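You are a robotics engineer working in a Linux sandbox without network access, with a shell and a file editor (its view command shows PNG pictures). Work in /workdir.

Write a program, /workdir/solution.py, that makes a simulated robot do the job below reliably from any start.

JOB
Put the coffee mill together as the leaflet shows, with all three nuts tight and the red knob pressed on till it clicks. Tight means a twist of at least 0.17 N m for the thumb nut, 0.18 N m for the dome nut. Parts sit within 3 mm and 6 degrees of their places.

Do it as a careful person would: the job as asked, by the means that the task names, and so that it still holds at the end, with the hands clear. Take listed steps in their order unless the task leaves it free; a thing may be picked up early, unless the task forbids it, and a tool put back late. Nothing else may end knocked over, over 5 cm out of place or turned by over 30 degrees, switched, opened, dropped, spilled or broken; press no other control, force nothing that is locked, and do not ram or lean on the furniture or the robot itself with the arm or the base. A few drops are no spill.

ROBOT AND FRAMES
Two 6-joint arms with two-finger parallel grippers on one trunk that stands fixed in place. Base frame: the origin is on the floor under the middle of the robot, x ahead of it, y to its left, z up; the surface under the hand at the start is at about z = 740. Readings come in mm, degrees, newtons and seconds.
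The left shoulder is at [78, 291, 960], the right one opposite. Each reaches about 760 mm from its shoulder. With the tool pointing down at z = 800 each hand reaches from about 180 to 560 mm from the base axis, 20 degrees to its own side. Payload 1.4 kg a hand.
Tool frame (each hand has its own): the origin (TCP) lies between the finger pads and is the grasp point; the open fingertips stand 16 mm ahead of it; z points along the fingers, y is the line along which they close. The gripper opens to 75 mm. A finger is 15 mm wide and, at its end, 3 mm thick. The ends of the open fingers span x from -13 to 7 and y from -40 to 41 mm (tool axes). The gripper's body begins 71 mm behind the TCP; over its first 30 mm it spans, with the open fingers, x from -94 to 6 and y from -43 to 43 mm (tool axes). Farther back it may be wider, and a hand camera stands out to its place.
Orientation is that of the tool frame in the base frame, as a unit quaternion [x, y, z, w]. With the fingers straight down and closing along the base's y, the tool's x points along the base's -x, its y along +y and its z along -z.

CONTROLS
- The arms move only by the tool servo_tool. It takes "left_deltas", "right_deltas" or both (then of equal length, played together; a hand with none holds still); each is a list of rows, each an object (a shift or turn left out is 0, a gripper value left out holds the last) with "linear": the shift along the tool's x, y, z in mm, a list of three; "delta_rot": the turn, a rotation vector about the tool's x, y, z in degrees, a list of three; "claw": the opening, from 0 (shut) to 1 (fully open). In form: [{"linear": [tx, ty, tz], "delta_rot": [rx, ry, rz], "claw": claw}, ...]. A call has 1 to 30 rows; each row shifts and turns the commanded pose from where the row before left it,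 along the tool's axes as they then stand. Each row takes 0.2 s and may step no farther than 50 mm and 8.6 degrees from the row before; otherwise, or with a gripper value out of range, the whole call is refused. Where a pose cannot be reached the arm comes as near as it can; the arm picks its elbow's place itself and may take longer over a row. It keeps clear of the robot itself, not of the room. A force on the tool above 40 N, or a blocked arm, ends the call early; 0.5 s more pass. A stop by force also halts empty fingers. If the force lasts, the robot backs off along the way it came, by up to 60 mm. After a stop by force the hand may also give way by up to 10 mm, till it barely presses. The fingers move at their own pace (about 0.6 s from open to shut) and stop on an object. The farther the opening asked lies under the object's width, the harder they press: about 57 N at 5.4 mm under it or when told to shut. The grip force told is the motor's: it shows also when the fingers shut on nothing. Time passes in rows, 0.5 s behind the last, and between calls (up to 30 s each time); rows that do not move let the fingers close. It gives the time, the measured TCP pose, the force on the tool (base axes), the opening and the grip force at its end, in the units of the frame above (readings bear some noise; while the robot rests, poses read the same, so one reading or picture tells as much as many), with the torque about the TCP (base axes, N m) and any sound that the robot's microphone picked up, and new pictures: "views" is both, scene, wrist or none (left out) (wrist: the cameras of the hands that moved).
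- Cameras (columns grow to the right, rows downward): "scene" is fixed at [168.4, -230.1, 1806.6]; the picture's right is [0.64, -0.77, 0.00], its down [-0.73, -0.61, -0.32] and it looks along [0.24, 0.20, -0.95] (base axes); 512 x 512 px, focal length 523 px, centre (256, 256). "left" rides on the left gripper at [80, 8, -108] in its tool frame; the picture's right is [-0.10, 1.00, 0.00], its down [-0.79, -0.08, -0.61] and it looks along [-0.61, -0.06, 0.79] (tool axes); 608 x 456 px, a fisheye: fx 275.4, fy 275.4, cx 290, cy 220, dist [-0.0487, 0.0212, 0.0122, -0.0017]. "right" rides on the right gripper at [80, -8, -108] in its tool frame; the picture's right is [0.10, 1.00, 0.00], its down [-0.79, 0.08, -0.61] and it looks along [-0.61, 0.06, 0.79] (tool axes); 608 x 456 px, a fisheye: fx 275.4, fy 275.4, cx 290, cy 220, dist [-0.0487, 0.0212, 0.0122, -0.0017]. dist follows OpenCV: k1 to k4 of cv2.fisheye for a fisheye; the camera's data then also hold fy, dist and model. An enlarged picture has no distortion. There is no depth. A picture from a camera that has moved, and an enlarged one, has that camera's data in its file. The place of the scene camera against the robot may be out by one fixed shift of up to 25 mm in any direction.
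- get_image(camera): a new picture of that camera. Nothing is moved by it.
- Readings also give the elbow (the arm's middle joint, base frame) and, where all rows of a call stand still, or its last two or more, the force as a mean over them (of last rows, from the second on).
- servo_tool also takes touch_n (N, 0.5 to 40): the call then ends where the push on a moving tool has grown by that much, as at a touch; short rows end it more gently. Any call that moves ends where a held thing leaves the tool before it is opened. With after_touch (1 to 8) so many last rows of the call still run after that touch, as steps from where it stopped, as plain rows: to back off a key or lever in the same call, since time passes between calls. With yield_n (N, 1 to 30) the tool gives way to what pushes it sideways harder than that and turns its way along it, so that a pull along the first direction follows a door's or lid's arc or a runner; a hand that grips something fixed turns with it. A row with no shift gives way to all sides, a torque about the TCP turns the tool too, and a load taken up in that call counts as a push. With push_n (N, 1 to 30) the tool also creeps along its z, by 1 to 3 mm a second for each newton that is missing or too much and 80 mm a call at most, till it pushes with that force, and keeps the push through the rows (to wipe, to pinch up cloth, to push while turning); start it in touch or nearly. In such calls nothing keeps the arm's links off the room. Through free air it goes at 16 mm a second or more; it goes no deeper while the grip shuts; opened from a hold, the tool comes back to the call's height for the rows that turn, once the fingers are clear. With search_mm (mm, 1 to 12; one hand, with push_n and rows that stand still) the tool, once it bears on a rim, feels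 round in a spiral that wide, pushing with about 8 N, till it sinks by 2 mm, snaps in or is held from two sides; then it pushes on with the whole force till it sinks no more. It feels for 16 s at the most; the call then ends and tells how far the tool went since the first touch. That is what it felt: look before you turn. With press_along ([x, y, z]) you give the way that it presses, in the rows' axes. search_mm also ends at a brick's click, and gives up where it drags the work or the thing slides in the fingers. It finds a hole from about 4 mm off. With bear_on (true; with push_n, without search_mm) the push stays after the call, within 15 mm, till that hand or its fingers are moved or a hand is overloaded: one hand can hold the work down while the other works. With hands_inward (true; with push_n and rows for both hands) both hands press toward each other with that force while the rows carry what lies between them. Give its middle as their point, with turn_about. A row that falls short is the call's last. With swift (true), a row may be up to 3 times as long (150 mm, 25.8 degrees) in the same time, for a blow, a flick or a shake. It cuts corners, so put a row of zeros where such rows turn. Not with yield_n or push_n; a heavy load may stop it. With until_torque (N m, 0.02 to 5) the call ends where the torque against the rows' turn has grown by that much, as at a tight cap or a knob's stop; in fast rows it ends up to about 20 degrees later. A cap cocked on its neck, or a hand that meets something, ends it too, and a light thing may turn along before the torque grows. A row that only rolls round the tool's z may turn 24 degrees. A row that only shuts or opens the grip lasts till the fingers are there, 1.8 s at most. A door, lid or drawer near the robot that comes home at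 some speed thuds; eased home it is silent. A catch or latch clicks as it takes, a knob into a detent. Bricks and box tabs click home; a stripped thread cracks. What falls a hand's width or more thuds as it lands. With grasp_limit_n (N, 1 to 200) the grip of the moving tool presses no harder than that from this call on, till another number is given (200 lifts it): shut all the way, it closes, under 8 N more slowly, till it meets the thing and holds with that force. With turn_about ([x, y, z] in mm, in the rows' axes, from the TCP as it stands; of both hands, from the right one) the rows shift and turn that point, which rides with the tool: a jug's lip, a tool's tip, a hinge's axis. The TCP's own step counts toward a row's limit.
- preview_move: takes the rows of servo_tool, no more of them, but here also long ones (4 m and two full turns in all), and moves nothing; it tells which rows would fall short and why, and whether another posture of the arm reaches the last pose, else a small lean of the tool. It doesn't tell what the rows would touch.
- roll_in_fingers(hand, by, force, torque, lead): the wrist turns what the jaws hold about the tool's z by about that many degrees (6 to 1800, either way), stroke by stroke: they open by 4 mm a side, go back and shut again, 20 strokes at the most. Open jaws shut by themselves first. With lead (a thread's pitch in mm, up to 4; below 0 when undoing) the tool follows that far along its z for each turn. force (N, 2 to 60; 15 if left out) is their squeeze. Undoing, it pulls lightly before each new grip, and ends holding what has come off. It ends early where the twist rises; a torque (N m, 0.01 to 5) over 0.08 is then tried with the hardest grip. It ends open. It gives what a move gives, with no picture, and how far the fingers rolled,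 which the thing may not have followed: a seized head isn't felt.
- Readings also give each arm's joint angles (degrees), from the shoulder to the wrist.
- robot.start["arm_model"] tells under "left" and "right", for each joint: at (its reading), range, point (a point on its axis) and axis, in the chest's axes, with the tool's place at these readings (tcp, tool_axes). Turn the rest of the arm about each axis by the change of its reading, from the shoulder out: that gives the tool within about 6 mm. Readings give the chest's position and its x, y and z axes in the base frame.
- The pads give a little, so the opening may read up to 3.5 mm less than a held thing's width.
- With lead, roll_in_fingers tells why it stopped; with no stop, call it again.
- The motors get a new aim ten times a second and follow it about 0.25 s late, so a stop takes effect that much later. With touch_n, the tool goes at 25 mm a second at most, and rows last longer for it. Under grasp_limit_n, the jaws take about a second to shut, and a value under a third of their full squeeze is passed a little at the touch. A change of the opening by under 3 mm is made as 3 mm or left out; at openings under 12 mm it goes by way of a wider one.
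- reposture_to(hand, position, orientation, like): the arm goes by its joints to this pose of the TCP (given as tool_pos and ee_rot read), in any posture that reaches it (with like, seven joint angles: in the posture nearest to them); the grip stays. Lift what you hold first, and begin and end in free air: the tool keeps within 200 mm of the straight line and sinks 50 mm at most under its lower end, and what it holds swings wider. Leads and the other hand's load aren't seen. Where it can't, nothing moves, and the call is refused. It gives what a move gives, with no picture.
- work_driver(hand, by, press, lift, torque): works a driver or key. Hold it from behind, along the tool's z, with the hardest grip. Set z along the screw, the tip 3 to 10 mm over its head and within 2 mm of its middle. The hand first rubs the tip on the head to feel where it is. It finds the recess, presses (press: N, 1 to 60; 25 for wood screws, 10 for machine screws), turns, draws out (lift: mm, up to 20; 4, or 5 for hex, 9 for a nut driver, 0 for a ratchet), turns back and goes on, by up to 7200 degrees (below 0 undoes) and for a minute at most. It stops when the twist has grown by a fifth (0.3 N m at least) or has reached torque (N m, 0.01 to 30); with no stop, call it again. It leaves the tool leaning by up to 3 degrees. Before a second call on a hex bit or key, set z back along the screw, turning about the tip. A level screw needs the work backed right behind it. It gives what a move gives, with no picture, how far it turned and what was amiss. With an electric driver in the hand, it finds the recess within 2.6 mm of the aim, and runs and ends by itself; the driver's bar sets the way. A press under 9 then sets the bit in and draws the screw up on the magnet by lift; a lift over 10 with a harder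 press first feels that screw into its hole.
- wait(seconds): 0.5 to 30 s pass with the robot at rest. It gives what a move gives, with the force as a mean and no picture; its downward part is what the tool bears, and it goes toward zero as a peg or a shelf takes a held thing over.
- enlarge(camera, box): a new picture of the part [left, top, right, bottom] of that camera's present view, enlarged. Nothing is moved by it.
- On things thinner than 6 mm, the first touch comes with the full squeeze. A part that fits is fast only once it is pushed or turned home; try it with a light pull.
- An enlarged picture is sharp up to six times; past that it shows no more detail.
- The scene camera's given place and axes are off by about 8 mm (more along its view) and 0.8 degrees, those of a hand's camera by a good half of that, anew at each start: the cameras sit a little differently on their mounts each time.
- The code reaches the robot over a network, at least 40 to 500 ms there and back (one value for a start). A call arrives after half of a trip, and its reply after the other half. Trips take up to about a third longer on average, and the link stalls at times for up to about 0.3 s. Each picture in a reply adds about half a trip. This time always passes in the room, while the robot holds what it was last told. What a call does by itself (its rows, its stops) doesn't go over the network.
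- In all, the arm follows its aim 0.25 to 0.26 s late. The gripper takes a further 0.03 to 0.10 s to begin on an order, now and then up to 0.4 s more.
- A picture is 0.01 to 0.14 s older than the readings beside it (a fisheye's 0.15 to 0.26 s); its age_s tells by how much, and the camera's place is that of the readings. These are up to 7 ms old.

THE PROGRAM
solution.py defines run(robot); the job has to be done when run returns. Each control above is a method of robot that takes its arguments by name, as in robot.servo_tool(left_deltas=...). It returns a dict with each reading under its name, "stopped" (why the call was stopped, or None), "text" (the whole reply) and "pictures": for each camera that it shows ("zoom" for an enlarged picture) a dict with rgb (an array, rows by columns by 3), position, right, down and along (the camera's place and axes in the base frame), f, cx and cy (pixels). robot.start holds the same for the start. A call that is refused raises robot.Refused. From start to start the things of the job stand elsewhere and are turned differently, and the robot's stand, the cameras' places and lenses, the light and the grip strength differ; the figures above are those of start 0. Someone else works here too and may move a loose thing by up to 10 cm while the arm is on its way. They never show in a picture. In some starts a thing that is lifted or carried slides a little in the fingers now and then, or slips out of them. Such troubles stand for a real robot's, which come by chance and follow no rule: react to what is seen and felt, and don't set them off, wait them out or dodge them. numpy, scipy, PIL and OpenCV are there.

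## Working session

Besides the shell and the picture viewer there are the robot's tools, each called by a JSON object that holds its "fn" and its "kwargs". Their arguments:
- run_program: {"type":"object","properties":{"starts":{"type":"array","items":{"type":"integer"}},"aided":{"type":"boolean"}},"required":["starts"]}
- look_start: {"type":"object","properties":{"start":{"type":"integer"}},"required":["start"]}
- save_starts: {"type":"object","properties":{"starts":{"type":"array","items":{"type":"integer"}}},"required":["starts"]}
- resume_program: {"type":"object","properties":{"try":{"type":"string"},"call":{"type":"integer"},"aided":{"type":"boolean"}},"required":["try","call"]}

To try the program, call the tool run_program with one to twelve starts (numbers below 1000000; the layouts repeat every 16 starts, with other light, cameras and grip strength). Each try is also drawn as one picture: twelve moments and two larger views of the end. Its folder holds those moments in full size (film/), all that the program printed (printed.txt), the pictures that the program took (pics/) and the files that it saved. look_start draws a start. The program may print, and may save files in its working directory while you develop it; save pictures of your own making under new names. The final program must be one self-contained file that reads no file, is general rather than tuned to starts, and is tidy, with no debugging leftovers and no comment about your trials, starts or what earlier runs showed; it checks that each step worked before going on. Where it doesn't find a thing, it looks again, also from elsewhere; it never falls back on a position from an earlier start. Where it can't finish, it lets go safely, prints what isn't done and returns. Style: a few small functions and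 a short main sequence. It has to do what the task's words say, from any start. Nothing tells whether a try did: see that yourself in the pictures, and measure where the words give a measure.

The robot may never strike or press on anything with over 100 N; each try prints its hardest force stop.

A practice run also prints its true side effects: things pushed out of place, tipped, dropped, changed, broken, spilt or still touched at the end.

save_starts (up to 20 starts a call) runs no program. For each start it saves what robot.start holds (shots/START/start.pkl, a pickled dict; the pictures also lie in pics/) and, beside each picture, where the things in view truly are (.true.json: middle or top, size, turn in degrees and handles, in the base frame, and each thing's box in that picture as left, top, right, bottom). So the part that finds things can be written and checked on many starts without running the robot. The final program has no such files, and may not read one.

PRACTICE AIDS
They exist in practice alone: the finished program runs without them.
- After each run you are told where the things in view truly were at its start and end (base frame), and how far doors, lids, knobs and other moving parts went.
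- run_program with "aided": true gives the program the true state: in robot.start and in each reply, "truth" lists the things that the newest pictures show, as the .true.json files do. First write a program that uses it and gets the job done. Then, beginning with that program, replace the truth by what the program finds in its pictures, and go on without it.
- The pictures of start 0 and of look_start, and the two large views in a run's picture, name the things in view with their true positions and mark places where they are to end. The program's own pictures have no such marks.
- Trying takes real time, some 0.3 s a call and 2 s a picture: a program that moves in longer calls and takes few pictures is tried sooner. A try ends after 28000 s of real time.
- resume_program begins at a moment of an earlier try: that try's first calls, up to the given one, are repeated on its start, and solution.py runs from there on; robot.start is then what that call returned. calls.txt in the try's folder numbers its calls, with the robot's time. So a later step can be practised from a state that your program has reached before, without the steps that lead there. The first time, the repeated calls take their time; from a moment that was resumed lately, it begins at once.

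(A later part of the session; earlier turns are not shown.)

```bash
cd /workdir; cat src/b_vision.py src/c_parts.py
```

```text
# ---------------------------------------------------------------- shapes and pictures

class Shape:
    """A body as convex solids, with the edges that show on it and points on its skin."""

    def __init__(self, step=1.5, rough=0):
        """step: the spacing of its edge points; rough: how far the true edges stray from them."""
        self.step, self.rough, self.solids, self.cones, self.rims = step, rough, [], [], []
        self.points, self.ways, self.skin = np.zeros((3, 0, 3))

    def solid(self, corners):
        corners = np.array(corners, float)
        hull = ConvexHull(corners)
        self.solids.append(np.unique(hull.equations.round(5), axis=0))
        shares = np.array([(i, j, 12 - i - j) for i in range(13) for j in range(13 - i)]) / 12
        skin = np.vstack([corners, (shares @ corners[hull.simplices]).reshape(-1, 3)])
        self.skin = np.r_[self.skin, skin[np.unique(np.round(skin / 7), axis=0, return_index=True)[1]]]
        return self

    def edge(self, points, ways):
        self.points, self.ways = np.r_[self.points, points], np.r_[self.ways, ways]
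        return self

    def marks(self, length):
        count = int(length / self.step) + 1
        return (np.arange(count)[:, None] + 0.5) / count

    def line(self, *corners):
        for a, b in zip(np.array(corners[:-1], float), np.array(corners[1:], float)):
            shares = self.marks(norm(b - a))
            self.edge(a + shares * (b - a), 0 * shares + unit(b - a))
        return self

    def ring(self, radius, z, x=0, arc=(0, 360)):
        first, span = np.radians([arc[0], arc[1] - arc[0]])
        a = first + span * self.marks(max(radius, 2 * self.step) * span)
        return self.edge(np.c_[x + radius * np.cos(a), radius * np.sin(a), z + 0 * a],
                         np.c_[-np.sin(a), np.cos(a), 0 * a])

    def square(self, xs, ys, z):
        return self.line(*[(xs[i], ys[j], z) for i, j in ((0, 0), (1, 0), (1, 1), (0, 1), (0, 0))])

    def block(self, xs, ys, zs):
        return self.solid([(x, y, z) for x in xs for y in ys for z in zs])

    def box(self, xs, ys, zs):
        for x, y in ((x, y) for x in xs for y in ys):
            self.line((x, y, zs[0]), (x, y, zs[1]))
        return self.block(xs, ys, zs).square(xs, ys, zs[0]).square(xs, ys, zs[1])

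    def turned(self, *profile, x=0, outline=True):
        """A round solid from (radius, z) pairs."""
        for (r0, z0), (r1, z1) in zip(profile, profile[1:] if outline else ()):
            self.cones.append((np.array([x, 0., z0]), np.array([x, 0., z1]), r0, r1))
        return self.solid([(x + r * np.cos(a), r * np.sin(a), z)
                           for r, z in profile for a in np.radians(range(0, 360, 15))])

    def rounded(self, *profile):
        """A smooth round solid, of which only the silhouette shows."""
        normals = np.r_[[(0, -1)], unit(np.diff(profile, axis=0)) @ [[0, -1], [1, 0]], [(0, 1)]]
        self.rims += [(Shape(self.step).ring(*corner), *pair) for corner, *pair in zip(profile, normals, normals[1:])]
        return self.turned(*profile)

    def add(self, other, pose=np.eye(4)):
        self.solids += other.placed(pose)
        self.cones += [(apply(pose, a), apply(pose, b), *radii) for a, b, *radii in other.cones]
        self.skin = np.r_[self.skin, apply(pose, other.skin)]
        return self.edge(apply(pose, other.points), other.ways @ pose[:3, :3].T)

    def placed(self, pose):
        back = inv(pose)
        return [planes @ back for planes in self.solids]

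    def middle(self):
        return (self.skin.min(0) + self.skin.max(0)) / 2

    def radius(self):
        return norm(self.skin - self.middle(), axis=1).max()

    def outline(self, eye):
        """The edges and the silhouette lines of the round solids, as seen from eye."""
        points, ways = [self.points], [self.ways]
        for a, b, r0, r1 in self.cones:
            axis, shares = unit(b - a), self.marks(norm(b - a))
            height = (eye - a) @ axis
            out = eye - a - height * axis
            cosine = (r0 + (r1 - r0) * height / norm(b - a)) / norm(out)
            for sine in np.sqrt(1 - cosine ** 2) * np.array([1, -1]) if abs(cosine) < 1 else ():
                side = cosine * unit(out) + sine * np.cross(axis, unit(out))
                low, high = a + r0 * side, b + r1 * side
                points.append(low + shares * (high - low))
                ways.append(0 * shares + unit(high - low))
        for rim, below, above in self.rims:
            sights = eye - rim.points
            sights = np.c_[(sights[:, :2] * unit(rim.points[:, :2])).sum(1), sights[:, 2]]
            grazed = (sights @ below) * (sights @ above) < 0
            points.append(rim.points[grazed])
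            ways.append(rim.ways[grazed])
        return np.vstack(points), np.vstack(ways)


def hidden(points, eye, solids):
    """Which points lie behind one of the solids."""
    behind = np.zeros(len(points), bool)
    for planes in solids:
        rate = (eye - points) @ planes[:, :3].T
        share = (-0.06 - points @ planes[:, :3].T - planes[:, 3]) / np.where(abs(rate) < 1e-9, 1e-9, rate)
        behind |= np.where(rate < 0, share, 0).max(1).clip(0) < np.where(rate >= 0, share, 1).min(1)
    return behind


def gap(points, solids):
    """Roughly the least distance from the points to the solids; below 0 inside."""
    return min([(points @ planes[:, :3].T + planes[:, 3]).max(1).min(initial=999) for planes in solids] + [999])


def tint(vivid):
    """The logarithms of green over red and of green over blue."""
    return (vivid[..., 1:2] - vivid[..., ::2]) / 2.8


class View:
    """A picture with its camera's pose and the solids that stand in its way."""

    def __init__(self, picture, camera, screens=()):
        self.rgb, self.camera, self.screens = picture["rgb"], camera, list(screens)
        self.f, self.dist = picture["f"], picture.get("dist")
        self.centre = np.array([picture["cx"], picture["cy"]]) - 0.5
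        image = cv2.GaussianBlur(np.log(self.rgb.astype(np.float32) + 20), (0, 0), 1.0)
        self.vivid, self.grains, self.copies = cv2.transform(image, 2.8 * np.eye(3) - 2 / 3), {}, {}
        self.noise = np.median(norm(self.vivid[2::4] - self.vivid[:-2:4], axis=2)) / 2

    def shrunk(self, factor):
        """The same view with fewer pixels."""
        if factor > 1 and factor not in self.copies:
            rgb = cv2.resize(self.rgb, None, fx=1 / factor, fy=1 / factor, interpolation=cv2.INTER_AREA)
            cx, cy = (self.centre + 0.5) / factor
            picture = {"rgb": rgb, "f": self.f / factor, "cx": cx, "cy": cy, "dist": self.dist}
            self.copies[factor] = View(picture, self.camera, self.screens)
        return self.copies.get(factor, self)

    def bend(self, angle):
        return 1 + angle ** 2 * np.polyval(self.dist[::-1], angle ** 2)

    def project(self, points):
        local = apply(inv(self.camera), points)
        if self.dist is None:
            return local[..., :2] / local[..., 2:].clip(1e-3) * self.f + self.centre
        angle = np.arctan2(norm(local[..., :2], axis=-1, keepdims=True), local[..., 2:])
        return unit(local[..., :2]) * angle * self.bend(angle) * self.f + self.centre

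    def ray(self, pixels):
        flat = (np.asarray(pixels, float) - self.centre) / self.f
        size = norm(flat, axis=-1, keepdims=True)
        angle = np.arctan(size)
        for _ in range(0 if self.dist is None else 8):
            angle = size / self.bend(angle)
        return np.concatenate([unit(flat) * np.sin(angle), np.cos(angle)], -1) @ self.camera[:3, :3].T

    def inside(self, pixels, border=4):
        return ((pixels > border) & (pixels < np.array(self.rgb.shape[1::-1]) - border - 1)).all(-1)

    def tints(self, points):
        """The tints at those of the points that are in the picture."""
        pixels = self.project(points)
        return tint(self.vivid[tuple(pixels[self.inside(pixels)].round().astype(int).T[::-1])])

    def edges(self, shape, pose, others=()):
        """The visible edge points of a shape, their pixels and their normals in the picture."""
        eye = self.camera[:3, 3]
        points, ways = shape.outline(apply(inv(pose), eye))
        places = apply(pose, points)
        pixels = self.project(places)
        runs = self.project(apply(pose, points + 0.1 * ways)) - pixels
        keep = np.flatnonzero(self.inside(pixels) & (norm(runs, axis=1) * norm(places - eye, axis=1) > 0.02 * self.f))
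        keep = keep[~hidden(places[keep], eye, [*shape.placed(pose), *others, *self.screens])]
        return points[keep], pixels[keep], unit(runs[keep]) @ [[0, 1], [-1, 0]]

    def match(self, pixels, normals, width):
        """How far along each normal the picture's nearest edge lies, and how clear it is."""
        reach = int(2 * width) + 3
        steps, profile = np.arange(-reach, reach + 1), 0
        for aside in (-2, 0, 2):
            spots = (pixels + aside * normals @ [[0, 1], [-1, 0]])[:, None] + steps[:, None] * normals[:, None]
            profile = profile + cv2.remap(self.vivid, spots.astype(np.float32), None, cv2.INTER_CUBIC,
                                          borderMode=cv2.BORDER_REPLICATE) / 3
        slope = norm(profile[:, 2:] - profile[:, :-2], axis=2) / 2
        a, b, c, steps = slope[:, :-2], slope[:, 1:-1], slope[:, 2:], steps[2:-2]
        peaks = (b >= a) & (b > c)
        best = (peaks * (b - self.noise).clip(1e-4, 0.12) ** 0.8 * np.exp(-0.5 * (steps / width) ** 2)).argmax(1)
        a, b, c, peak = (table[np.arange(len(best)), best] for table in (a, b, c, peaks))
        clear = peak * ((b - 1.4 * self.noise) / 0.03).clip(0, 1)
        return steps[best] + peak * 0.5 * (a - c) / np.minimum(a - 2 * b + c, -1e-6), clear

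    def grain(self, scale):
        """The directions of the picture's edges at a coarser scale, as doubled angles."""
        if scale not in self.grains:
            small = cv2.resize(self.vivid, None, fx=1 / scale, fy=1 / scale, interpolation=cv2.INTER_AREA)
            gx, gy = cv2.Sobel(small, -1, 1, 0) / 8, cv2.Sobel(small, -1, 0, 1) / 8
            xx, yy, xy = (gx * gx).sum(2), (gy * gy).sum(2), (gx * gy).sum(2)
            self.grains[scale] = cv2.GaussianBlur(np.dstack([xx - yy, 2 * xy]) / (xx + yy + 3e-3)[..., None], (0, 0), 0.8)
        return self.grains[scale]

    def detail(self, place):
        """Pixels per mm at a place."""
        return self.f / norm(place - self.camera[:3, 3])

    def sweep(self, shape, pose, reach, slack=1.0, others=()):
        """Slides the outline over the picture by up to reach mm; gives the best score and pose."""
        middle = apply(pose, shape.middle())
        sight = middle - self.camera[:3, 3]
        _, pixels, normals = self.edges(shape, pose, others)
        scale = max(1, round(slack * self.detail(middle)))
        cells = int(reach * self.detail(middle) / scale) + 1
        size = 2 * cells + 1
        grain, votes = np.pad(self.grain(scale), ((cells, cells + 1),) * 2 + ((0, 0),)), np.zeros((size, size))
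        for (x, y), (nx, ny) in zip(((pixels + 0.5) / scale).astype(int), normals.astype(np.float32)):
            votes += grain[y:y + size, x:x + size] @ np.array([nx * nx - ny * ny, 2 * nx * ny])
        slide = (np.array(np.unravel_index(votes.argmax(), votes.shape))[::-1] - cells) * scale
        moved = frame(self.ray(self.project(middle) + slide) * norm(sight) - sight) @ pose
        return votes.max() / max(len(pixels), 30), moved


def within(shifts, turns, axes=np.eye(4)):
    """The information matrix of a pose that is known to so many mm and degrees along these axes."""
    both = np.kron(np.eye(2), axes[:3, :3])
    return both @ np.diag(np.r_[np.ones(3) * shifts, np.ones(3) * turns] ** -2.0) @ both.T


def hinged(shape, pivot, holds):
    """The information matrix about a shape's middle, from one about a pivot."""
    away = frame(pivot - shape.middle())
    rates = slopes(lambda x: untwist(inv(away) @ twist(x) @ away), np.zeros(6))
    return rates.T @ holds @ rates


def fit(views, shape, pose, holds, slack=1.0, others=()):
    """Draws a shape's edges onto those of the pictures.

    holds: how well the pose is known before, about the shape's middle and in its axes.
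    slack: by how many mm the edges may be off at first.
    Gives the pose, the share of edges that were found and the information matrix.
    """
    middle, prior = frame(shape.middle()), pose
    views = [view.shrunk(round(2 * shape.rough * view.detail(pose[:3, 3])) / 2) for view in views]
    widest = np.clip(1.3 * slack * views[0].detail(apply(pose, shape.middle())), 2, 20)
    for width in [*np.geomspace(widest, 1.5, int(np.log(widest) * 2.5) + 1), 1.5]:
        rows, misses, weights = [], [], []
        for view in views:
            points, pixels, normals = view.edges(shape, pose, others)
            if len(points):
                miss, weight = view.match(pixels, normals, width)
                points = points - middle[:3, 3]
                rows.append(slopes(lambda x: (view.project(apply(pose @ middle @ twist(x), points)) * normals).sum(1),
                                   np.zeros(6), 0.01))
                misses.append(miss)
                weights.append(weight)
        if not rows:
            return pose, 0.0, holds
        rows, miss, weight = np.vstack(rows), np.concatenate(misses), np.concatenate(weights)
        away, step = untwist(inv(prior @ middle) @ pose @ middle), np.zeros(6)
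        for _ in range(6):
            trust = weight / (1 + ((miss - rows @ step) / (0.5 * width)) ** 2) ** 2 / (4 + width ** 2)
            information = rows.T @ (rows * trust[:, None]) + holds
            step = np.linalg.solve(information, rows.T @ (trust * miss) - holds @ away)
        pose = pose @ middle @ twist(step) @ inv(middle)
    found = weight * np.exp(-0.5 * ((miss - rows @ step) / 1.5) ** 2)
    return pose, found.sum() / max(len(found), 15), information


def seek(view, shape, guesses, reach, holds, others=(), tries=1, slack=1.0):
    """Sweeps each guess over the picture and fits the most promising ones."""
    swept = sorted((view.sweep(shape, guess, reach, slack, others) for guess in guesses), key=lambda s: -s[0])
    return max((fit([view], shape, pose, holds, 1.5 * slack, others) for _, pose in swept[:tries]),
               key=lambda result: result[1])


def refit(view, shape, pose, holds, reach, others):
    """Fits a shape near where it should be; gives its pose and the share of its edges that were found."""
    guesses = [view.sweep(shape, pose, reach, 0.8, others)[1], pose]
    return max((fit([view], shape, guess, holds, 1.2, others)[:2] for guess in guesses), key=lambda result: result[1])
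# ---------------------------------------------------------------- the parts (origin: middle of the foot)

TOP = 100.0
FRONT = Shape(3).line((-44.2, -62, 12), (-44.2, -62, 54), (44.2, -62, 54), (44.2, -62, 12))
FRONT.add(Shape(3).square((-25, 25), (64.4, 80.7), 0), frame((0, -62.1, 0), (90, 0, 0)))


def case_shape():
    """The drawer's opening faces -y."""
    case = Shape(4).block((-70, 70), (-70, 70), (0, 11)).square((-70, 70), (-70, 70), 11)
    case.box((-62, 62), (-62, 62), (12, 88.5)).box((-66.8, 66.8), (-66.8, 66.8), (88.5, TOP)).add(FRONT)
    half = Shape(2).ring(39.8, TOP, arc=(0, 180)).ring(21.7, TOP, arc=(18, 162))
    half.line((22, -5.45, TOP), (26.8, -5.45, TOP), (26.8, 5.45, TOP), (22, 5.45, TOP))
    half.add(Shape(2).turned((2.45, TOP), (2.45, 111)), shift(48, 48))
    return case.add(half).add(half, turn(z=180))


def drawer_shape():
    """The origin lies on the back of the front panel; the box runs along +y."""
    drawer = Shape(3).box((-47.5, 47.5), (-7.6, 0), (0, 45)).block((-43.1, 43.1), (0, 103), (0, 5))
    drawer.block((-43.1, -38.2), (0, 103), (0, 38)).block((38.2, 43.1), (0, 103), (0, 38)).block((-40, 40), (100.5, 105.6), (0, 38))
    for z in (0, 38.2):
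        drawer.line((-43.1, 0, z), (-43.1, 99, z)).line((43.1, 0, z), (43.1, 99, z)).line((-38, 105.6, z), (38, 105.6, z))
    drawer.line((-38.2, 0, 38.2), (-38.2, 100.5, 38.2), (38.2, 100.5, 38.2), (38.2, 0, 38.2))
    pull = Shape().turned((5, 0), (5, 9)).turned((8.9, 10.1), (8.9, 18.1)).ring(8.9, 10.1).ring(7.9, 19.1)
    return drawer.add(pull, frame((0, -7.6, 24.5), (90, 0, 0)))


def spindle_shape():
    spindle = Shape().turned((4, 0), (4, 10), outline=False).turned((15.25, 11.1), (15.25, 15), (7.35, 33.4))
    spindle.ring(15.25, 11.1).ring(7.35, 33.4).turned((5, 33.4), (5, 93)).ring(5, 93)
    return spindle.box((-3.3, 3.3), (-3.3, 3.3), (93, 103.6)).turned((3, 103.6), (3, 112)).ring(2, 112.8)


SQUARE = Shape(0.5).box((-3.3, 3.3), (-3.3, 3.3), (93, 103.6))


def ring_shape():
    ring = Shape(1).turned((20.8, 0.5), (20.8, 21.5)).ring(20.8, 0.4).ring(20.8, 22).ring(17.5, 22)
    return ring.box((20, 25.65), (-4.1, 4.1), (0, 8.9)).box((-25.65, -20), (-4.1, 4.1), (0, 8.9))


def hopper_shape():
    hopper = Shape(2).turned((25.15, 0), (25.15, 16.3)).turned((25.15, 16.3), (33, 34.3), (33, 41))
    hopper.ring(25.15, 2.5).ring(33, 46).ring(30.35, 46).ring(11.05, 41.5).ring(7.35, 41.5)
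    ear = Shape(2).block((23, 60), (-8.9, 8.9), (0, 2.5)).turned((11.85, 0), (11.85, 2.5), x=67.9, outline=False)
    for z in (0, 2.5):
        ear.ring(11.85, z, 67.9, (-125, 125)).line((24, 8.9, z), (58, 8.9, z)).line((24, -8.9, z), (58, -8.9, z))
    return hopper.add(ear.ring(3.4, 2.5, 67.9)).add(ear, turn(z=180))


def crank_shape():
    crank = Shape().turned((10.8, 0), (10.8, 11.6)).ring(10.8, 0.6).ring(10.8, 11.6)
    crank.square((-3.63, 3.63), (-3.63, 3.63), 11.6).turned((9.8, 0), (9.8, 8.2), x=82).ring(9.8, 0.6, 82).ring(9.8, 8.2, 82)
    crank.turned((3, 8.2), (3, 24.5), x=82).ring(2, 25.6, 82).block((8, 74), (-5.85, 5.85), (0, 7.2))
    for y, z in ((y, z) for y in (-5.85, 5.85) for z in (0.6, 7.2)):
        crank.line((10, y, z), (72, y, z))
    return crank


@cache
def hand_shape(width):
    """The gripper in its tool frame; only the fingers have edges."""
    finger = Shape().solid([(x, width / 2 + y, z) for z, back, thick in ((16, -6, 2.5), (-7, -26, 7), (-30, -46, 15.5))
                            for x in (6.5, back) for y in (0, thick)])
    finger.solid([(x, width / 2 + y, z) for z, back, thick in ((-30, -46, 15.5), (-43, -62, 20), (-57, -95, 24), (-70, -95, 24))
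                  for x in (6.5, back) for y in (0, thick)])
    for line in (((6.5, 2.8, 14.5), (6.5, 7.28, -10.44), (6.5, 15.41, -30)), ((-8.88, 0, 14), (-37.42, 1.22, -20)),
                 ((6.5, 0.6, 16), (6.5, 1.8, 16))):
        finger.line(*(np.array(line) + (0, width / 2, 0)))
    hand = Shape().add(finger).add(finger, np.diag([1., -1, 1, 1])).block((-95, 6.5), (-45, 45), (-100, -70))
    return hand.block((-120, 0), (-45, 45), (-200, -100))


@cache
def gripper(width):
    """The hand with its camera."""
    return Shape().add(hand_shape(width)).block((65, 103), (-28, 28), (-137, -100)).block((0, 65), (-15, 15), (-127, -112))


KIT = ("drawer", "spindle", "ring burr", "hopper", "thumb nut", "thumb nut", "bush", "lid", "collar", "crank", "dome nut", "knob")
SLAB_EDGE = Shape(5).block((150, 163), (-220, 220), (845, 857)).line((163, -220, 857), (163, 220, 857))
POST = Shape().turned((85, 860), (85, 1020), outline=False)
TRUNK = Shape().block((-100, 163), (-500, 500), (815, 860)).add(POST, shift(60, 300)).add(POST, shift(60, -300))
SHAPES = {
    "case": case_shape(), "drawer": drawer_shape(), "spindle": spindle_shape(), "ring burr": ring_shape(),
    "hopper": hopper_shape(), "crank": crank_shape(), "block": Shape(2).box((-30, 30), (-30, 30), (0, 20)).ring(4.5, 20),
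    "thumb nut": Shape(1).turned((6.95, 0), (6.95, 4.4)).turned((12.15, 4.4), (12.15, 13))
    .ring(6.95, 0).ring(12.15, 4.5).ring(11.5, 14).ring(2.8, 14),
    "bush": Shape(1).turned((7.1, 0), (7.1, 8.5)).turned((10.45, 8.5), (10.45, 26.9))
    .ring(7.1, 0.2).ring(10.45, 8.5).ring(10.45, 27).ring(5.3, 27),
    "lid": Shape().turned((33.9, 0.2), (33.9, 2), (14.9, 5), outline=False).turned((14.9, 5), (14.9, 13.5))
    .ring(33.9, 0.2).ring(33.9, 2).ring(14.9, 5).ring(14.45, 14).ring(11.05, 14),
    "collar": Shape(1).turned((16.95, 0.7), (16.95, 8), outline=False).ring(16.95, 0.7).ring(16.07, 9).ring(5.43, 9),
    "dome nut": Shape(1, 0.35).turned((11.3, 0), (12.66, 1.06), (12.79, 10)).ring(12.66, 1.06).ring(12.79, 10).ring(3.3, 0)
    .rounded((12.76, 10), (9.65, 15.5), (5.5, 17.2), (0.5, 17.7)),
    "knob": Shape(1).turned((10.05, 0), (10.05, 18)).ring(10.05, 0).ring(10.05, 18).ring(4.5, 0)
    .rounded((10.1, 18), (14.05, 23.3), (14.05, 31.45), (10.6, 34.5), (3, 36)),
}
```

```bash
cd /workdir; cat src/e_calibration.py src/f_world.py src/g_survey.py
```

```text
# ---------------------------------------------------------------- calibration on the case

CASE = SHAPES["case"]
FREE = within(25, 6)


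class Calibration:
    """A Kalman filter over both arms' errors and the case's place on the mat."""

    def __init__(self, arms, case):
        self.arms = arms
        self.state = np.r_[USUAL_ERRORS, USUAL_ERRORS, case[:2, 3], heading(case[:3, 0])]
        self.spread = np.diag(np.r_[ERROR_SPREAD, ERROR_SPREAD, 30, 30, 5] ** 2.0)
        self.publish()

    def publish(self):
        for k, arm in enumerate(self.arms):
            arm.errors = self.state[30 * k:30 * k + 30]
        self.pose = on_mat(*self.state[60:])

    def correct(self, view):
        """Puts an earlier picture's camera where it is now known to have been."""
        camera = view.arm.camera(view.joints, view.flank)
        view.screens, view.camera = [planes @ view.camera @ inv(camera) for planes in view.screens], camera

    def search(self, view):
        """Looks for the case in a picture, as far round as the filter is unsure, and learns from it."""
        self.correct(view)
        first = 30 * self.arms.index(view.arm)
        guesses = [view.camera @ inv(view.arm.camera(view.joints, view.flank, state[first:first + 30])) @ on_mat(*state[60:])
                   for state in np.random.default_rng(0).multivariate_normal(self.state, 2 * self.spread, 60)]
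        pose = seek(view, CASE, guesses, 40, FREE, tries=6, slack=2.5)[0]
        pose, found, information = fit([view], CASE, pose, FREE, 2)
        log("sighting", view.arm.side, found, untwist(inv(self.pose) @ pose))
        return [(view, self.learn(view, pose, information))] if found > 0.6 else []

    def learn(self, view, case, information):
        """Takes in a sighting of the case; gives where it is seen by the corrected camera."""
        middle, seen = frame(CASE.middle()), inv(view.camera) @ case
        used = np.r_[np.arange(30) + 30 * self.arms.index(view.arm), 60, 61, 62]

        def miss(x):
            camera = view.arm.camera(view.joints, view.flank, x[:30]) @ twist(x[33:])
            return untwist(inv(camera @ seen @ middle) @ on_mat(*x[30:33]) @ middle)

        state = self.state
        for _ in range(2):
            x = np.r_[state[used], np.zeros(6)]
            rates, rows = slopes(miss, x), np.zeros((6, 63))
            rows[:, used] = rates[:, :33]
            noise = inv(information) + rates[:, 33:] @ inv(within(0.5, 0.17)) @ rates[:, 33:].T
            surprise = miss(x) + rows @ (self.state - state)
            expected = rows @ self.spread @ rows.T + noise
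            expected += noise * max(0, surprise @ inv(expected) @ surprise / 15 - 1)
            gain = self.spread @ rows.T @ inv(expected)
            state = self.state - gain @ surprise
        self.state, self.spread = state, self.spread - gain @ rows @ self.spread
        self.publish()
        self.correct(view)
        return view.camera @ seen
# ---------------------------------------------------------------- the things, and moving among them

HEIGHTS = (0, 30, 60, 100, 150, 200)


class Thing:
    """A shape that lies on the mat, or rides on a hand or on the case."""

    def __init__(self, kind, pose, shape=None):
        self.kind, self.shape, self.carrier, self.local = kind, shape or SHAPES[kind], None, pose
        self.reach, self.centre = self.shape.radius(), self.shape.middle()
        self.seat, self.fitted, self.astray = None, False, False

    @property
    def pose(self):
        return self.local if self.carrier is None else self.carrier.pose @ self.local

    def put(self, pose, carrier=None):
        self.carrier, self.local = carrier, pose if carrier is None else inv(carrier.pose) @ pose

    def mounted(self):
        return isinstance(self.carrier, Thing)

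    def middle(self):
        return apply(self.pose, self.centre)

    def skin(self):
        return apply(self.pose, self.shape.skin)

    def solids(self):
        return self.shape.placed(self.pose)

    def gap(self, points):
        """Roughly the least distance of the points from it, up to 40 mm."""
        points = apply(inv(self.pose), points)
        near = points[(abs(points - self.centre) < self.shape.skin.max(0) - self.centre + 40).all(1)]
        return min(gap(near, self.shape.solids), 40) if len(near) else 40


def bearing(arm, place):
    return heading(place[:2] - shoulder(arm.side)[:2])


def lookout(arm, inward=-20, distance=240):
    """A high posture, turned toward the middle by so many degrees; by default out of the way."""
    yaw = -SIDES[arm.side] * inward
    place = apply(frame(shoulder(arm.side), (0, 0, yaw)), (distance, 0, 80))
    return inverse(arm.side, pointing(place, yaw, 10))


def raised(arm, joints, height):
    """The posture with the tool so much higher, leaning and drawn back as far as that needs."""
    pose = forward(arm.side, joints)
    inward = unit((shoulder(arm.side) - pose[:3, 3]) * [1, 1, 0])
    height = min(height, max(0, 1080 - pose[2, 3]))
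    for back in range(0, 240 if height else 0, 10):
        leaning = about(pose[:3, 3], np.cross((0, 0, 1), inward) * min(back, 40) / 4) @ pose
        higher = inverse(arm.side, frame(inward * max(0, back - 40) + [0, 0, height]) @ leaning)
        if leeway(higher) > 2:
            return higher
    return joints


def detours(arm, goal):
    """Joint paths to a goal: ever higher ones, and then ones that swerve at random."""
    chance = np.random.default_rng(0)
    for count in range(50):
        heights = [HEIGHTS[count]] * 2 if count < len(HEIGHTS) else chance.choice(HEIGHTS, 2)
        up, down = ([raised(arm, end, rung) for rung in np.linspace(0, height, height // 50 + 2)]
                    for end, height in zip((arm.joints, goal), heights))
        swerve = ((up[-1] + down[-1]) / 2 + chance.normal(0, 16, 6)).clip(RANGES[:, 0] + 3, RANGES[:, 1] - 3)
        stops = up + [swerve] * (count >= len(HEIGHTS)) + down[::-1]
        yield [joints for a, b in zip(stops, stops[1:]) if norm(b - a) > 0.01 for joints in swing(a, b)] or [goal]


class Bench:
    """Knows where everything is and moves the arms clear of it."""

    def __init__(self, arms, case):
        self.arms, self.case, self.trunk = arms, Thing("case", case), Thing("trunk", np.eye(4), TRUNK)
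        self.things, self.bounds, self.reserved = [self.case, self.trunk], None, np.zeros(GRID.shape[:2], bool)
        self.last_seen, self.mishaps = self.case.middle(), 0

    def named(self, kind):
        return [thing for thing in self.things if thing.kind == kind]

    def loose(self):
        return [thing for thing in self.things if thing.kind in KIT and thing.carrier is None]

    def carried(self, carrier):
        return [thing for thing in self.things if thing.carrier is carrier]

    def inside(self, margin):
        """The cells that lie on the mat by this margin."""
        return (abs(GRID[..., :2] - self.bounds.mean(0)) < np.ptp(self.bounds, axis=0) / 2 - margin).all(2)

    def other(self, arm):
        return self.arms[1 - self.arms.index(arm)]

    def solids(self, but=()):
        return [planes for thing in self.things if thing not in but for planes in thing.solids()]

    def room(self, points, but=()):
        """The least distance of the points from the things and from a hand that holds the work."""
        things = self.things + [arm.body() for arm in self.arms if arm.busy]
        return min(thing.gap(points) for thing in things if thing not in but)

    def route(self, arm, goal):
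        """A joint path over whatever is in the way."""
        load, routes = self.carried(arm), []
        skin = np.vstack([arm.body().shape.skin] + [apply(thing.local, thing.shape.skin) for thing in load])
        for path in detours(arm, goal):
            hands = np.array([arm.hand(joints) for joints in [arm.joints] + path])
            room = np.array([min(self.room(points, load), points[:, 2].min() - MAT, arm.off_trunk(joints, round(arm.width)))
                             for joints, points in zip([arm.joints] + path, (apply(hand, skin) for hand in hands))])
            wanted = np.minimum(*(room[end] - 1 + 0.15 * norm(hands[:, :3, 3] - hands[end, :3, 3], axis=1) for end in (0, -1)))
            wanted = wanted.clip(None, 20)
            routes.append((((wanted - room) / wanted.clip(3)).max(), path, room.min()))
            shortfall, best, least = min(routes, key=lambda route: route[0])
            if shortfall < 0.5 * (len(routes) >= len(HEIGHTS)):
                break
        log("route", arm.side, len(routes), least, shortfall)
        return best

    def park(self, arm):
        arm.haven = None
        if abs(arm.joints - lookout(arm)).max() > 6:
            arm.follow(self.route(arm, lookout(arm)))

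    def travel(self, arm, goal):
        """Takes a hand through free air to a pose or to joint angles, with the other one out of the way."""
        goal = arm.solve(goal) if goal.ndim == 2 else goal
        if leeway(goal) < 0:
            raise Failed(f"the {arm.side} arm can't reach there")
        if not self.other(arm).busy:
            self.park(self.other(arm))
        arm.bound_for, arm.haven = arm.hand(goal), None
        arm.follow(self.route(arm, goal))
        arm.haven = arm.pose

    def watch(self, place, radius, but=(), aside=0):
        """Takes a camera to where it sees a place, if it can from so far aside, and gives its picture."""
        points = place + np.array([(0, 0, 25), (25, 0, 5), (-25, 0, 5), (0, 25, 5), (0, -25, 5), (0, 0, 60)])
        options, solids, aside = [], self.solids(but), (aside + 40 * self.mishaps) % 80
        for arm, by, (tilt, away) in product(self.arms, (0, -40, 40), ((0, 160), (15, 165), (30, 185), (45, 225), (55, 330))):
            pose = pointing(place, bearing(arm, place) + by, tilt) @ shift(z=-away)
            if not arm.busy and leeway(inverse(arm.side, pose)) > 0 and leeway(arm.solve(pose)) > 3:
                seen = 1 - hidden(points, apply(pose, arm.mount[:3, 3]), solids).mean()
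                room = min(self.room(apply(pose, gripper(OPEN).skin)), arm.off_trunk(arm.solve(pose), OPEN) + 10)
                options.append((seen - tilt / 200 - abs(abs(by) - aside) / 400 - norm(arm.pose[:3, 3] - place) / 2000
                                - max(0, 25 - room), arm, pose))
        if not options:
            raise Failed("no camera gets there")
        _, arm, pose = max(options, key=lambda option: option[0])
        self.travel(arm, pose)
        return arm.look(place + (0, 0, 20), radius)
# ---------------------------------------------------------------- finding the case

def spot_case(views):
    """Searches wide pictures for the case; a quarter turn is left open."""
    guesses = [on_mat(x, y, yaw) for x in (300, 430, 560) for y in (-170, 0, 170) for yaw in range(0, 90, 10)]
    return max((seek(view, CASE, guesses, 85, within(15, 3), tries=6, slack=3.5) for view in views),
               key=lambda result: result[1])[0]


def see_case(view, guess, others=(), shape=CASE):
    """Fits the case near a rough guess."""
    middle = frame(apply(guess, CASE.middle()))
    sight = unit(middle[:3, 3] - view.camera[:3, 3])
    guesses = [middle @ frame(sight * depth, sight * roll) @ inv(middle) @ guess
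               for roll in (-5, -2.5, 0, 2.5, 5) for depth in (-14, 0, 14)]
    pose = seek(view, shape, guesses, 45, FREE, others, tries=4, slack=2)[0]
    return fit([view], shape, pose, FREE, 2, others)


def facing(sightings):
    """By how many quarter turns the case was taken wrongly, judged by its studs, slots and front."""
    def score(view, case):
        _, pixels, normals = view.edges(FRONT, case, CASE.placed(case))
        miss, clear = view.match(pixels, normals, 2) if len(pixels) else np.zeros((2, 0))
        return fit([view], CASE, case, FREE, 0.5)[1] + (clear * (abs(miss) < 2) - 0.45).sum() / len(FRONT.points)

    return max((0, 90, 180, 270), key=lambda yaw: sum(score(view, case @ turn(z=yaw)) for view, case in sightings))


def case_views(arm, calibration):
    """Looks at the case from all round, as far as the arm reaches."""
    sightings = []
    for aside, tilt in ((0, 35), (0, 52), (-40, 40), (-45, 22), (-85, 22), (0, 15), (45, 22), (85, 22), (40, 40)):
        middle = apply(calibration.pose, (0, 0, 65))
        pose = pointing(middle, bearing(arm, middle) + aside, tilt) @ shift(z=-190)
        if leeway(arm.solve(pose)) > 4 and gap(apply(pose, gripper(OPEN).skin), TRUNK.solids) > 25:
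            arm.follow(swing(arm.joints, arm.solve(pose)))
            sightings += calibration.search(arm.look(middle, 135))
    return sightings


def calibrate(arms):
    """Finds the arms' errors; gives the case's pose."""
    views, sightings = [], []
    for arm in arms:
        arm.follow(swing(arm.joints, lookout(arm)))
    for arm in arms:
        arm.follow(swing(arm.joints, lookout(arm, 35, 330)))
        views.append(arm.look())
        arm.follow(swing(arm.joints, lookout(arm)))
    calibration = Calibration(arms, spot_case(views))
    for view in views:
        calibration.search(view)
    for arm in arms:
        sightings += case_views(arm, calibration)
        arm.follow(swing(arm.joints, lookout(arm)))
    if len(sightings) < 4 or len({view.arm for view, _ in sightings}) < 2:
        raise Failed("the case was not found")
    right_way = turn(z=facing(sightings))
    fits = [(view, *see_case(view, case @ right_way)) for view, case in sightings]
    calibration = Calibration(arms, calibration.pose @ right_way)
    for view, case, found, information in fits:
        if found > 0.88 * np.median([fitted[2] for fitted in fits if fitted[0].arm is view.arm]):
            calibration.learn(view, case, information)
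    return calibration.pose
```

```bash
cd /workdir; cat src/h_finding.py
```

```text
# ---------------------------------------------------------------- what lies where

POSTS = ((0, 330), (35, 330), (70, 330), (40, 200))
CELL = 2.5
GRID = np.dstack(np.meshgrid(np.arange(120, 820, CELL), np.arange(-600, 600, CELL), [MAT + 3], indexing="ij"))
# kind: half the width of its footprint, its tint against the mat's, the leans at which it can rest
LOOKS = {
    "drawer": (46, (-0.3, 0.13), (0, 90, -90, 180)), "hopper": (29, (-0.45, 0.18), (0, 77, 180)),
    "crank": (10, (-0.14, -0.16), (0, 90, -90, 180)), "lid": (33, (-0.7, 0.32), (0, 148, 180)),
    "ring burr": (20, (-0.04, -0.07), (0, 90, 180)), "spindle": (14, (-0.08, -0.01), (0, 96)),
    "knob": (13, (-1.07, -0.04), (78, 0, 180)), "collar": (16, (-0.13, -0.14), (0, 90)),
    "thumb nut": (12, (-0.35, 0.63), (0, 90, 180)), "dome nut": (12, (-0.08, -0.05), (0, 90, 165)),
    "bush": (9, (-0.15, -0.07), (0, 90, 180)), "block": (30, (-0.35, 0.25), (0,)),
}
PERIODS = {"drawer": 360, "crank": 360, "hopper": 180, "ring burr": 180, "block": 90}


def disc(diameter):
    return cv2.getStructuringElement(cv2.MORPH_ELLIPSE, (int(diameter) | 1,) * 2)


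def depth_of(mask):
    """How far each cell lies inside a mask, in mm."""
    return CELL * cv2.distanceTransform(mask.astype(np.uint8), cv2.DIST_L2, 5)


def cells(points):
    index = np.round((points[..., :2] - GRID[0, 0, :2]) / CELL).astype(int).clip(0, np.array(GRID.shape[:2]) - 1)
    return index[..., 0], index[..., 1]


def footprint(clouds, margin=0):
    """The cells within a margin of the ground that these clouds of points span."""
    mask = np.zeros(GRID.shape[:2], np.uint8)
    for points in clouds:
        cv2.fillConvexPoly(mask, cv2.convexHull(np.column_stack(cells(points)[::-1]).astype(np.int32)), 1)
    return depth_of(mask == 0) <= margin


def ground_tint(views, zone):
    """The commonest tint in a zone."""
    tints = np.vstack([view.tints(GRID[zone][::7]) for view in views])
    some = tints[::len(tints) // 200 + 1]
    return some[(norm(some[:, None] - some, axis=2) < 0.04).sum(0).argmax()]


def looks_bare(view, ground):
    """The cells where a picture shows nothing but smooth ground of this tint."""
    slope = np.hypot(*(cv2.Sobel(view.vivid.mean(2), -1, *way) for way in ((1, 0), (0, 1))))
    bare = ((norm(tint(view.vivid) - ground, axis=2) < 0.075) & (slope < 0.19)).astype(np.uint8)
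    bare = cv2.morphologyEx(bare, cv2.MORPH_OPEN, disc(11 if view.dist is None else 5))
    return cv2.remap(bare, view.project(GRID).astype(np.float32), None, cv2.INTER_NEAREST) > 0


def bare_votes(bench, views):
    """In how many of the pictures each cell shows the bare mat."""
    around = abs(norm(GRID - bench.case.pose[:3, 3], axis=2) - 150) < 40
    for arm in bench.arms:
        arm.mat_tint = ground_tint([view for view in views if view.arm is arm], around)
    return np.sum([looks_bare(view, view.arm.mat_tint) for view in views], 0, np.uint8)


def leaflet(bare):
    """The leaning sheet behind which no mat shows."""
    options = []
    for yaw in range(-30, 31, 2):
        points = apply(turn(z=-yaw), GRID[bare & (depth_of(bare) < 4)])
        for y in range(-600, 600, 5):
            front = np.sort(points[abs(points[:, 1] - y) < 205, 0])[-8:-7]
            options += [turn(z=yaw) @ shift(x, y, MAT) for x in front]
    sides = np.percentile(GRID[bare][:, 1], (3, 97)) + (150, -150)
    pose = min((pose for pose in options if sides[0] < pose[1, 3] < sides[1]), key=lambda pose: pose[0, 3])
    return Thing("leaflet", pose, Shape().solid([(x, y, z) for x, z in ((0, 0), (-4, 8), (130, 268), (195, 0))
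                                                 for y in (-215, 215)]))


def note_surroundings(bench, views, bare):
    """Notes the mat's bounds, the leaflet, the trunk's edge and that things may lie beside the mat."""
    rows, columns = (np.flatnonzero(bare.sum(axis) > 25)[[0, -1]] for axis in (1, 0))
    bench.bounds = GRID[rows, columns, :2]
    kerb = Shape().block((100, 800), (-150, 150), (0, 50))
    bench.things += [leaflet(bare), Thing("kerb", on_mat(0, bench.bounds[1, 1] + 165), kerb)]
    bench.trunk.put(max((fit(views, SLAB_EDGE, shift(x), within((9, 0.1, 0.1), 0.01), 4) for x in range(-30, 31, 10)),
                        key=lambda result: result[1])[0])
    log("surroundings", bench.bounds.ravel(), bench.things[-2].pose[:2, 3], bench.trunk.pose[0, 3])


def spots(taken, zone):
    """The widest places of the footprints."""
    depth = cv2.GaussianBlur(depth_of(cv2.morphologyEx(taken.astype(np.uint8), cv2.MORPH_CLOSE, disc(3))), (0, 0), 1)
    peaks = zone & (depth >= cv2.dilate(depth, disc(9))) & (depth > 6) & (depth < 65)
    found = []
    for half, x, y in sorted(zip(depth[peaks], *GRID[peaks].T[:2]), reverse=True):
        if all(np.hypot(x - place[0], y - place[1]) > max(size, 15) for place, size in found):
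            found.append((np.array([x, y, MAT]), half))
    return [place for place, _ in found]


def resting(kind, place, yaw=0, tip=0):
    """The pose of a part that lies with its middle over a place, tipped by so much."""
    pose = turn(z=yaw) @ turn(x=tip) @ frame(-SHAPES[kind].middle())
    return frame(place) @ shift(z=-apply(pose, SHAPES[kind].skin)[:, 2].min()) @ pose


def guesses(kind, place, tip):
    period = PERIODS.get(kind, 360 if tip % 180 else 1)
    step = np.clip(400 / SHAPES[kind].radius(), 6, 20) if period > 1 else 1
    return [resting(kind, place, yaw, tip) for yaw in np.arange(0, period, step)]


def lying(pose):
    """What is known of a thing that lies on a level surface: its height and its lean."""
    return within((15, 15, 1.5), (0.6, 0.6, 20), inv(pose))


def slid(view, shape, guess, reach, slack, others):
    """Sweeps a guess over the picture, keeping its height."""
    score, pose = view.sweep(shape, guess, reach, slack, others)
    sight = apply(pose, shape.middle()) - view.camera[:3, 3]
    return score, frame(sight / sight[2] * (guess[2, 3] - pose[2, 3])) @ pose


def likeness(view, kind, pose, others):
    """How well the colours inside a part's outline suit it."""
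    shape, eye = SHAPES[kind], view.camera[:3, 3]
    points = apply(pose, shape.middle() + 0.9 * (shape.skin - shape.middle()))
    tints = view.tints(points[~hidden(points, eye, others + view.screens)]) - view.arm.mat_tint
    if len(tints) < 0.3 * len(points):
        return -1
    return -0.8 * max(0, norm(np.median(tints, axis=0) - LOOKS[kind][1]) - 0.12)


def fit_lying(view, shape, guess, reach, others):
    """Fits a lying part near a guess; gives its pose and the share of its edges that were found."""
    swept = guess
    for _ in range(3):
        swept = slid(view, shape, swept, reach, 0.8, others)[1]
    return max((fit([view], shape, pose, lying(pose), 1.2, others)[:2] for pose in (swept, guess)), key=lambda result: result[1])


def recognise(view, place, kind, tips, reach, others):
    """Fits a kind of part near a place; gives the best score and the thing."""
    shape, results = SHAPES[kind], []
    reach = max(reach, shape.radius() - LOOKS[kind][0] + 10)
    for tip in tips:
        swept = sorted((slid(view, shape, guess, reach, 1.5, others) for guess in guesses(kind, place, tip)),
                       key=lambda result: -result[0])
        for _, pose in swept[:4]:
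            pose, found = fit_lying(view, shape, fit([view], shape, pose, lying(pose), 2.5, others)[0], 14, others)
            results.append((found + likeness(view, kind, pose, others) - 0.04 * (tip != tips[0]), Thing(kind, pose)))
    return max(results, key=lambda result: result[0])


def missing(bench):
    return {kind for kind in LOOKS if len(bench.named(kind)) < max(1, KIT.count(kind))}


def inspect(bench, place, reach, tipped):
    """Looks closely at a place, twice if in doubt, and notes the missing thing that lies there."""
    kerbs, kinds, scores = bench.named("kerb"), missing(bench), []
    for aside, radius, reach in ((0, 70 + reach, reach), (40, 75, 10)):
        view, others = bench.watch(place, radius, aside=aside), bench.solids(kerbs)
        sightings = [recognise(view, place, kind, LOOKS[kind][2][:3 * tipped + 1], reach, others) for kind in kinds]
        sightings = [(score, thing) for score, thing in sightings
                     if bench.room((thing.skin() + thing.middle()) / 2, kerbs) > 0 and score > 0.45]
        if not sightings:
            return
        score, thing = max(sightings, key=lambda sighting: sighting[0])
        log("inspected", thing, view, thing.pose, score, others, place)
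        if score > (1.2 - scores[0] if scores else 0.75):
            log("found", thing.kind, score, thing.middle(), lean(thing.pose))
            return bench.things.append(thing)
        kinds, scores = [thing.kind for _, thing in sightings], [score]
        place = np.r_[thing.middle()[:2], place[2]]


def hiding_places(bench, unknown, near):
    """Where a part may be that shows no footprint of its own, the nearest places first."""
    share = cv2.blur((unknown & bench.inside((0, -150))).astype(np.float32), (21, 21))[20::20, ::20]
    places = [place - (0, 0, 3) for place in GRID[20::20, ::20][share > 0.1] if bench.room(place[None], bench.named("kerb")) > 6]
    places += [*apply(bench.case.pose, [(45, -45, TOP), (-45, 45, TOP)])]
    return sorted(places, key=lambda place: norm(place[:2] - near[:2]) + 2 * abs(place[1] - place[1].clip(*bench.bounds[:, 1])))


def survey(bench, near=None):
    """Looks over the whole mat, and finds the parts that are not known or not where they were."""
    views = []
    for arm, post in product(bench.arms, POSTS):
        bench.travel(arm, lookout(arm, *post))
        views.append(arm.look())
    votes = bare_votes(bench, views)
    bare = votes > 0
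    if bench.bounds is None:
        note_surroundings(bench, views, bare)
    for part in bench.loose():
        if bare[cells(part.skin())].mean() > 0.7:
            bench.things.remove(part)

    def unknown(clear, margin):
        return ~clear & ~footprint([thing.skin() for thing in bench.things if thing.kind in SHAPES], margin)

    def search(places, reach, tipped):
        for place in places:
            if missing(bench) - ({"block"} if tipped else set()) and bench.room(place[None] + (0, 0, 2), bench.named("kerb")) > 6:
                inspect(bench, place, reach, tipped)

    for clear, margin in ((bare, 4), (votes > 0.35 * cv2.dilate(votes, disc(15)), 25)):
        places = spots(unknown(clear, margin), bench.inside(5))
        search(sorted(places, key=lambda place: place[1] > bench.case.pose[1, 3]), 25, near is not None)
    search(hiding_places(bench, unknown(bare, 4), bench.case.middle() if near is None else near)[:30], 40, True)
```

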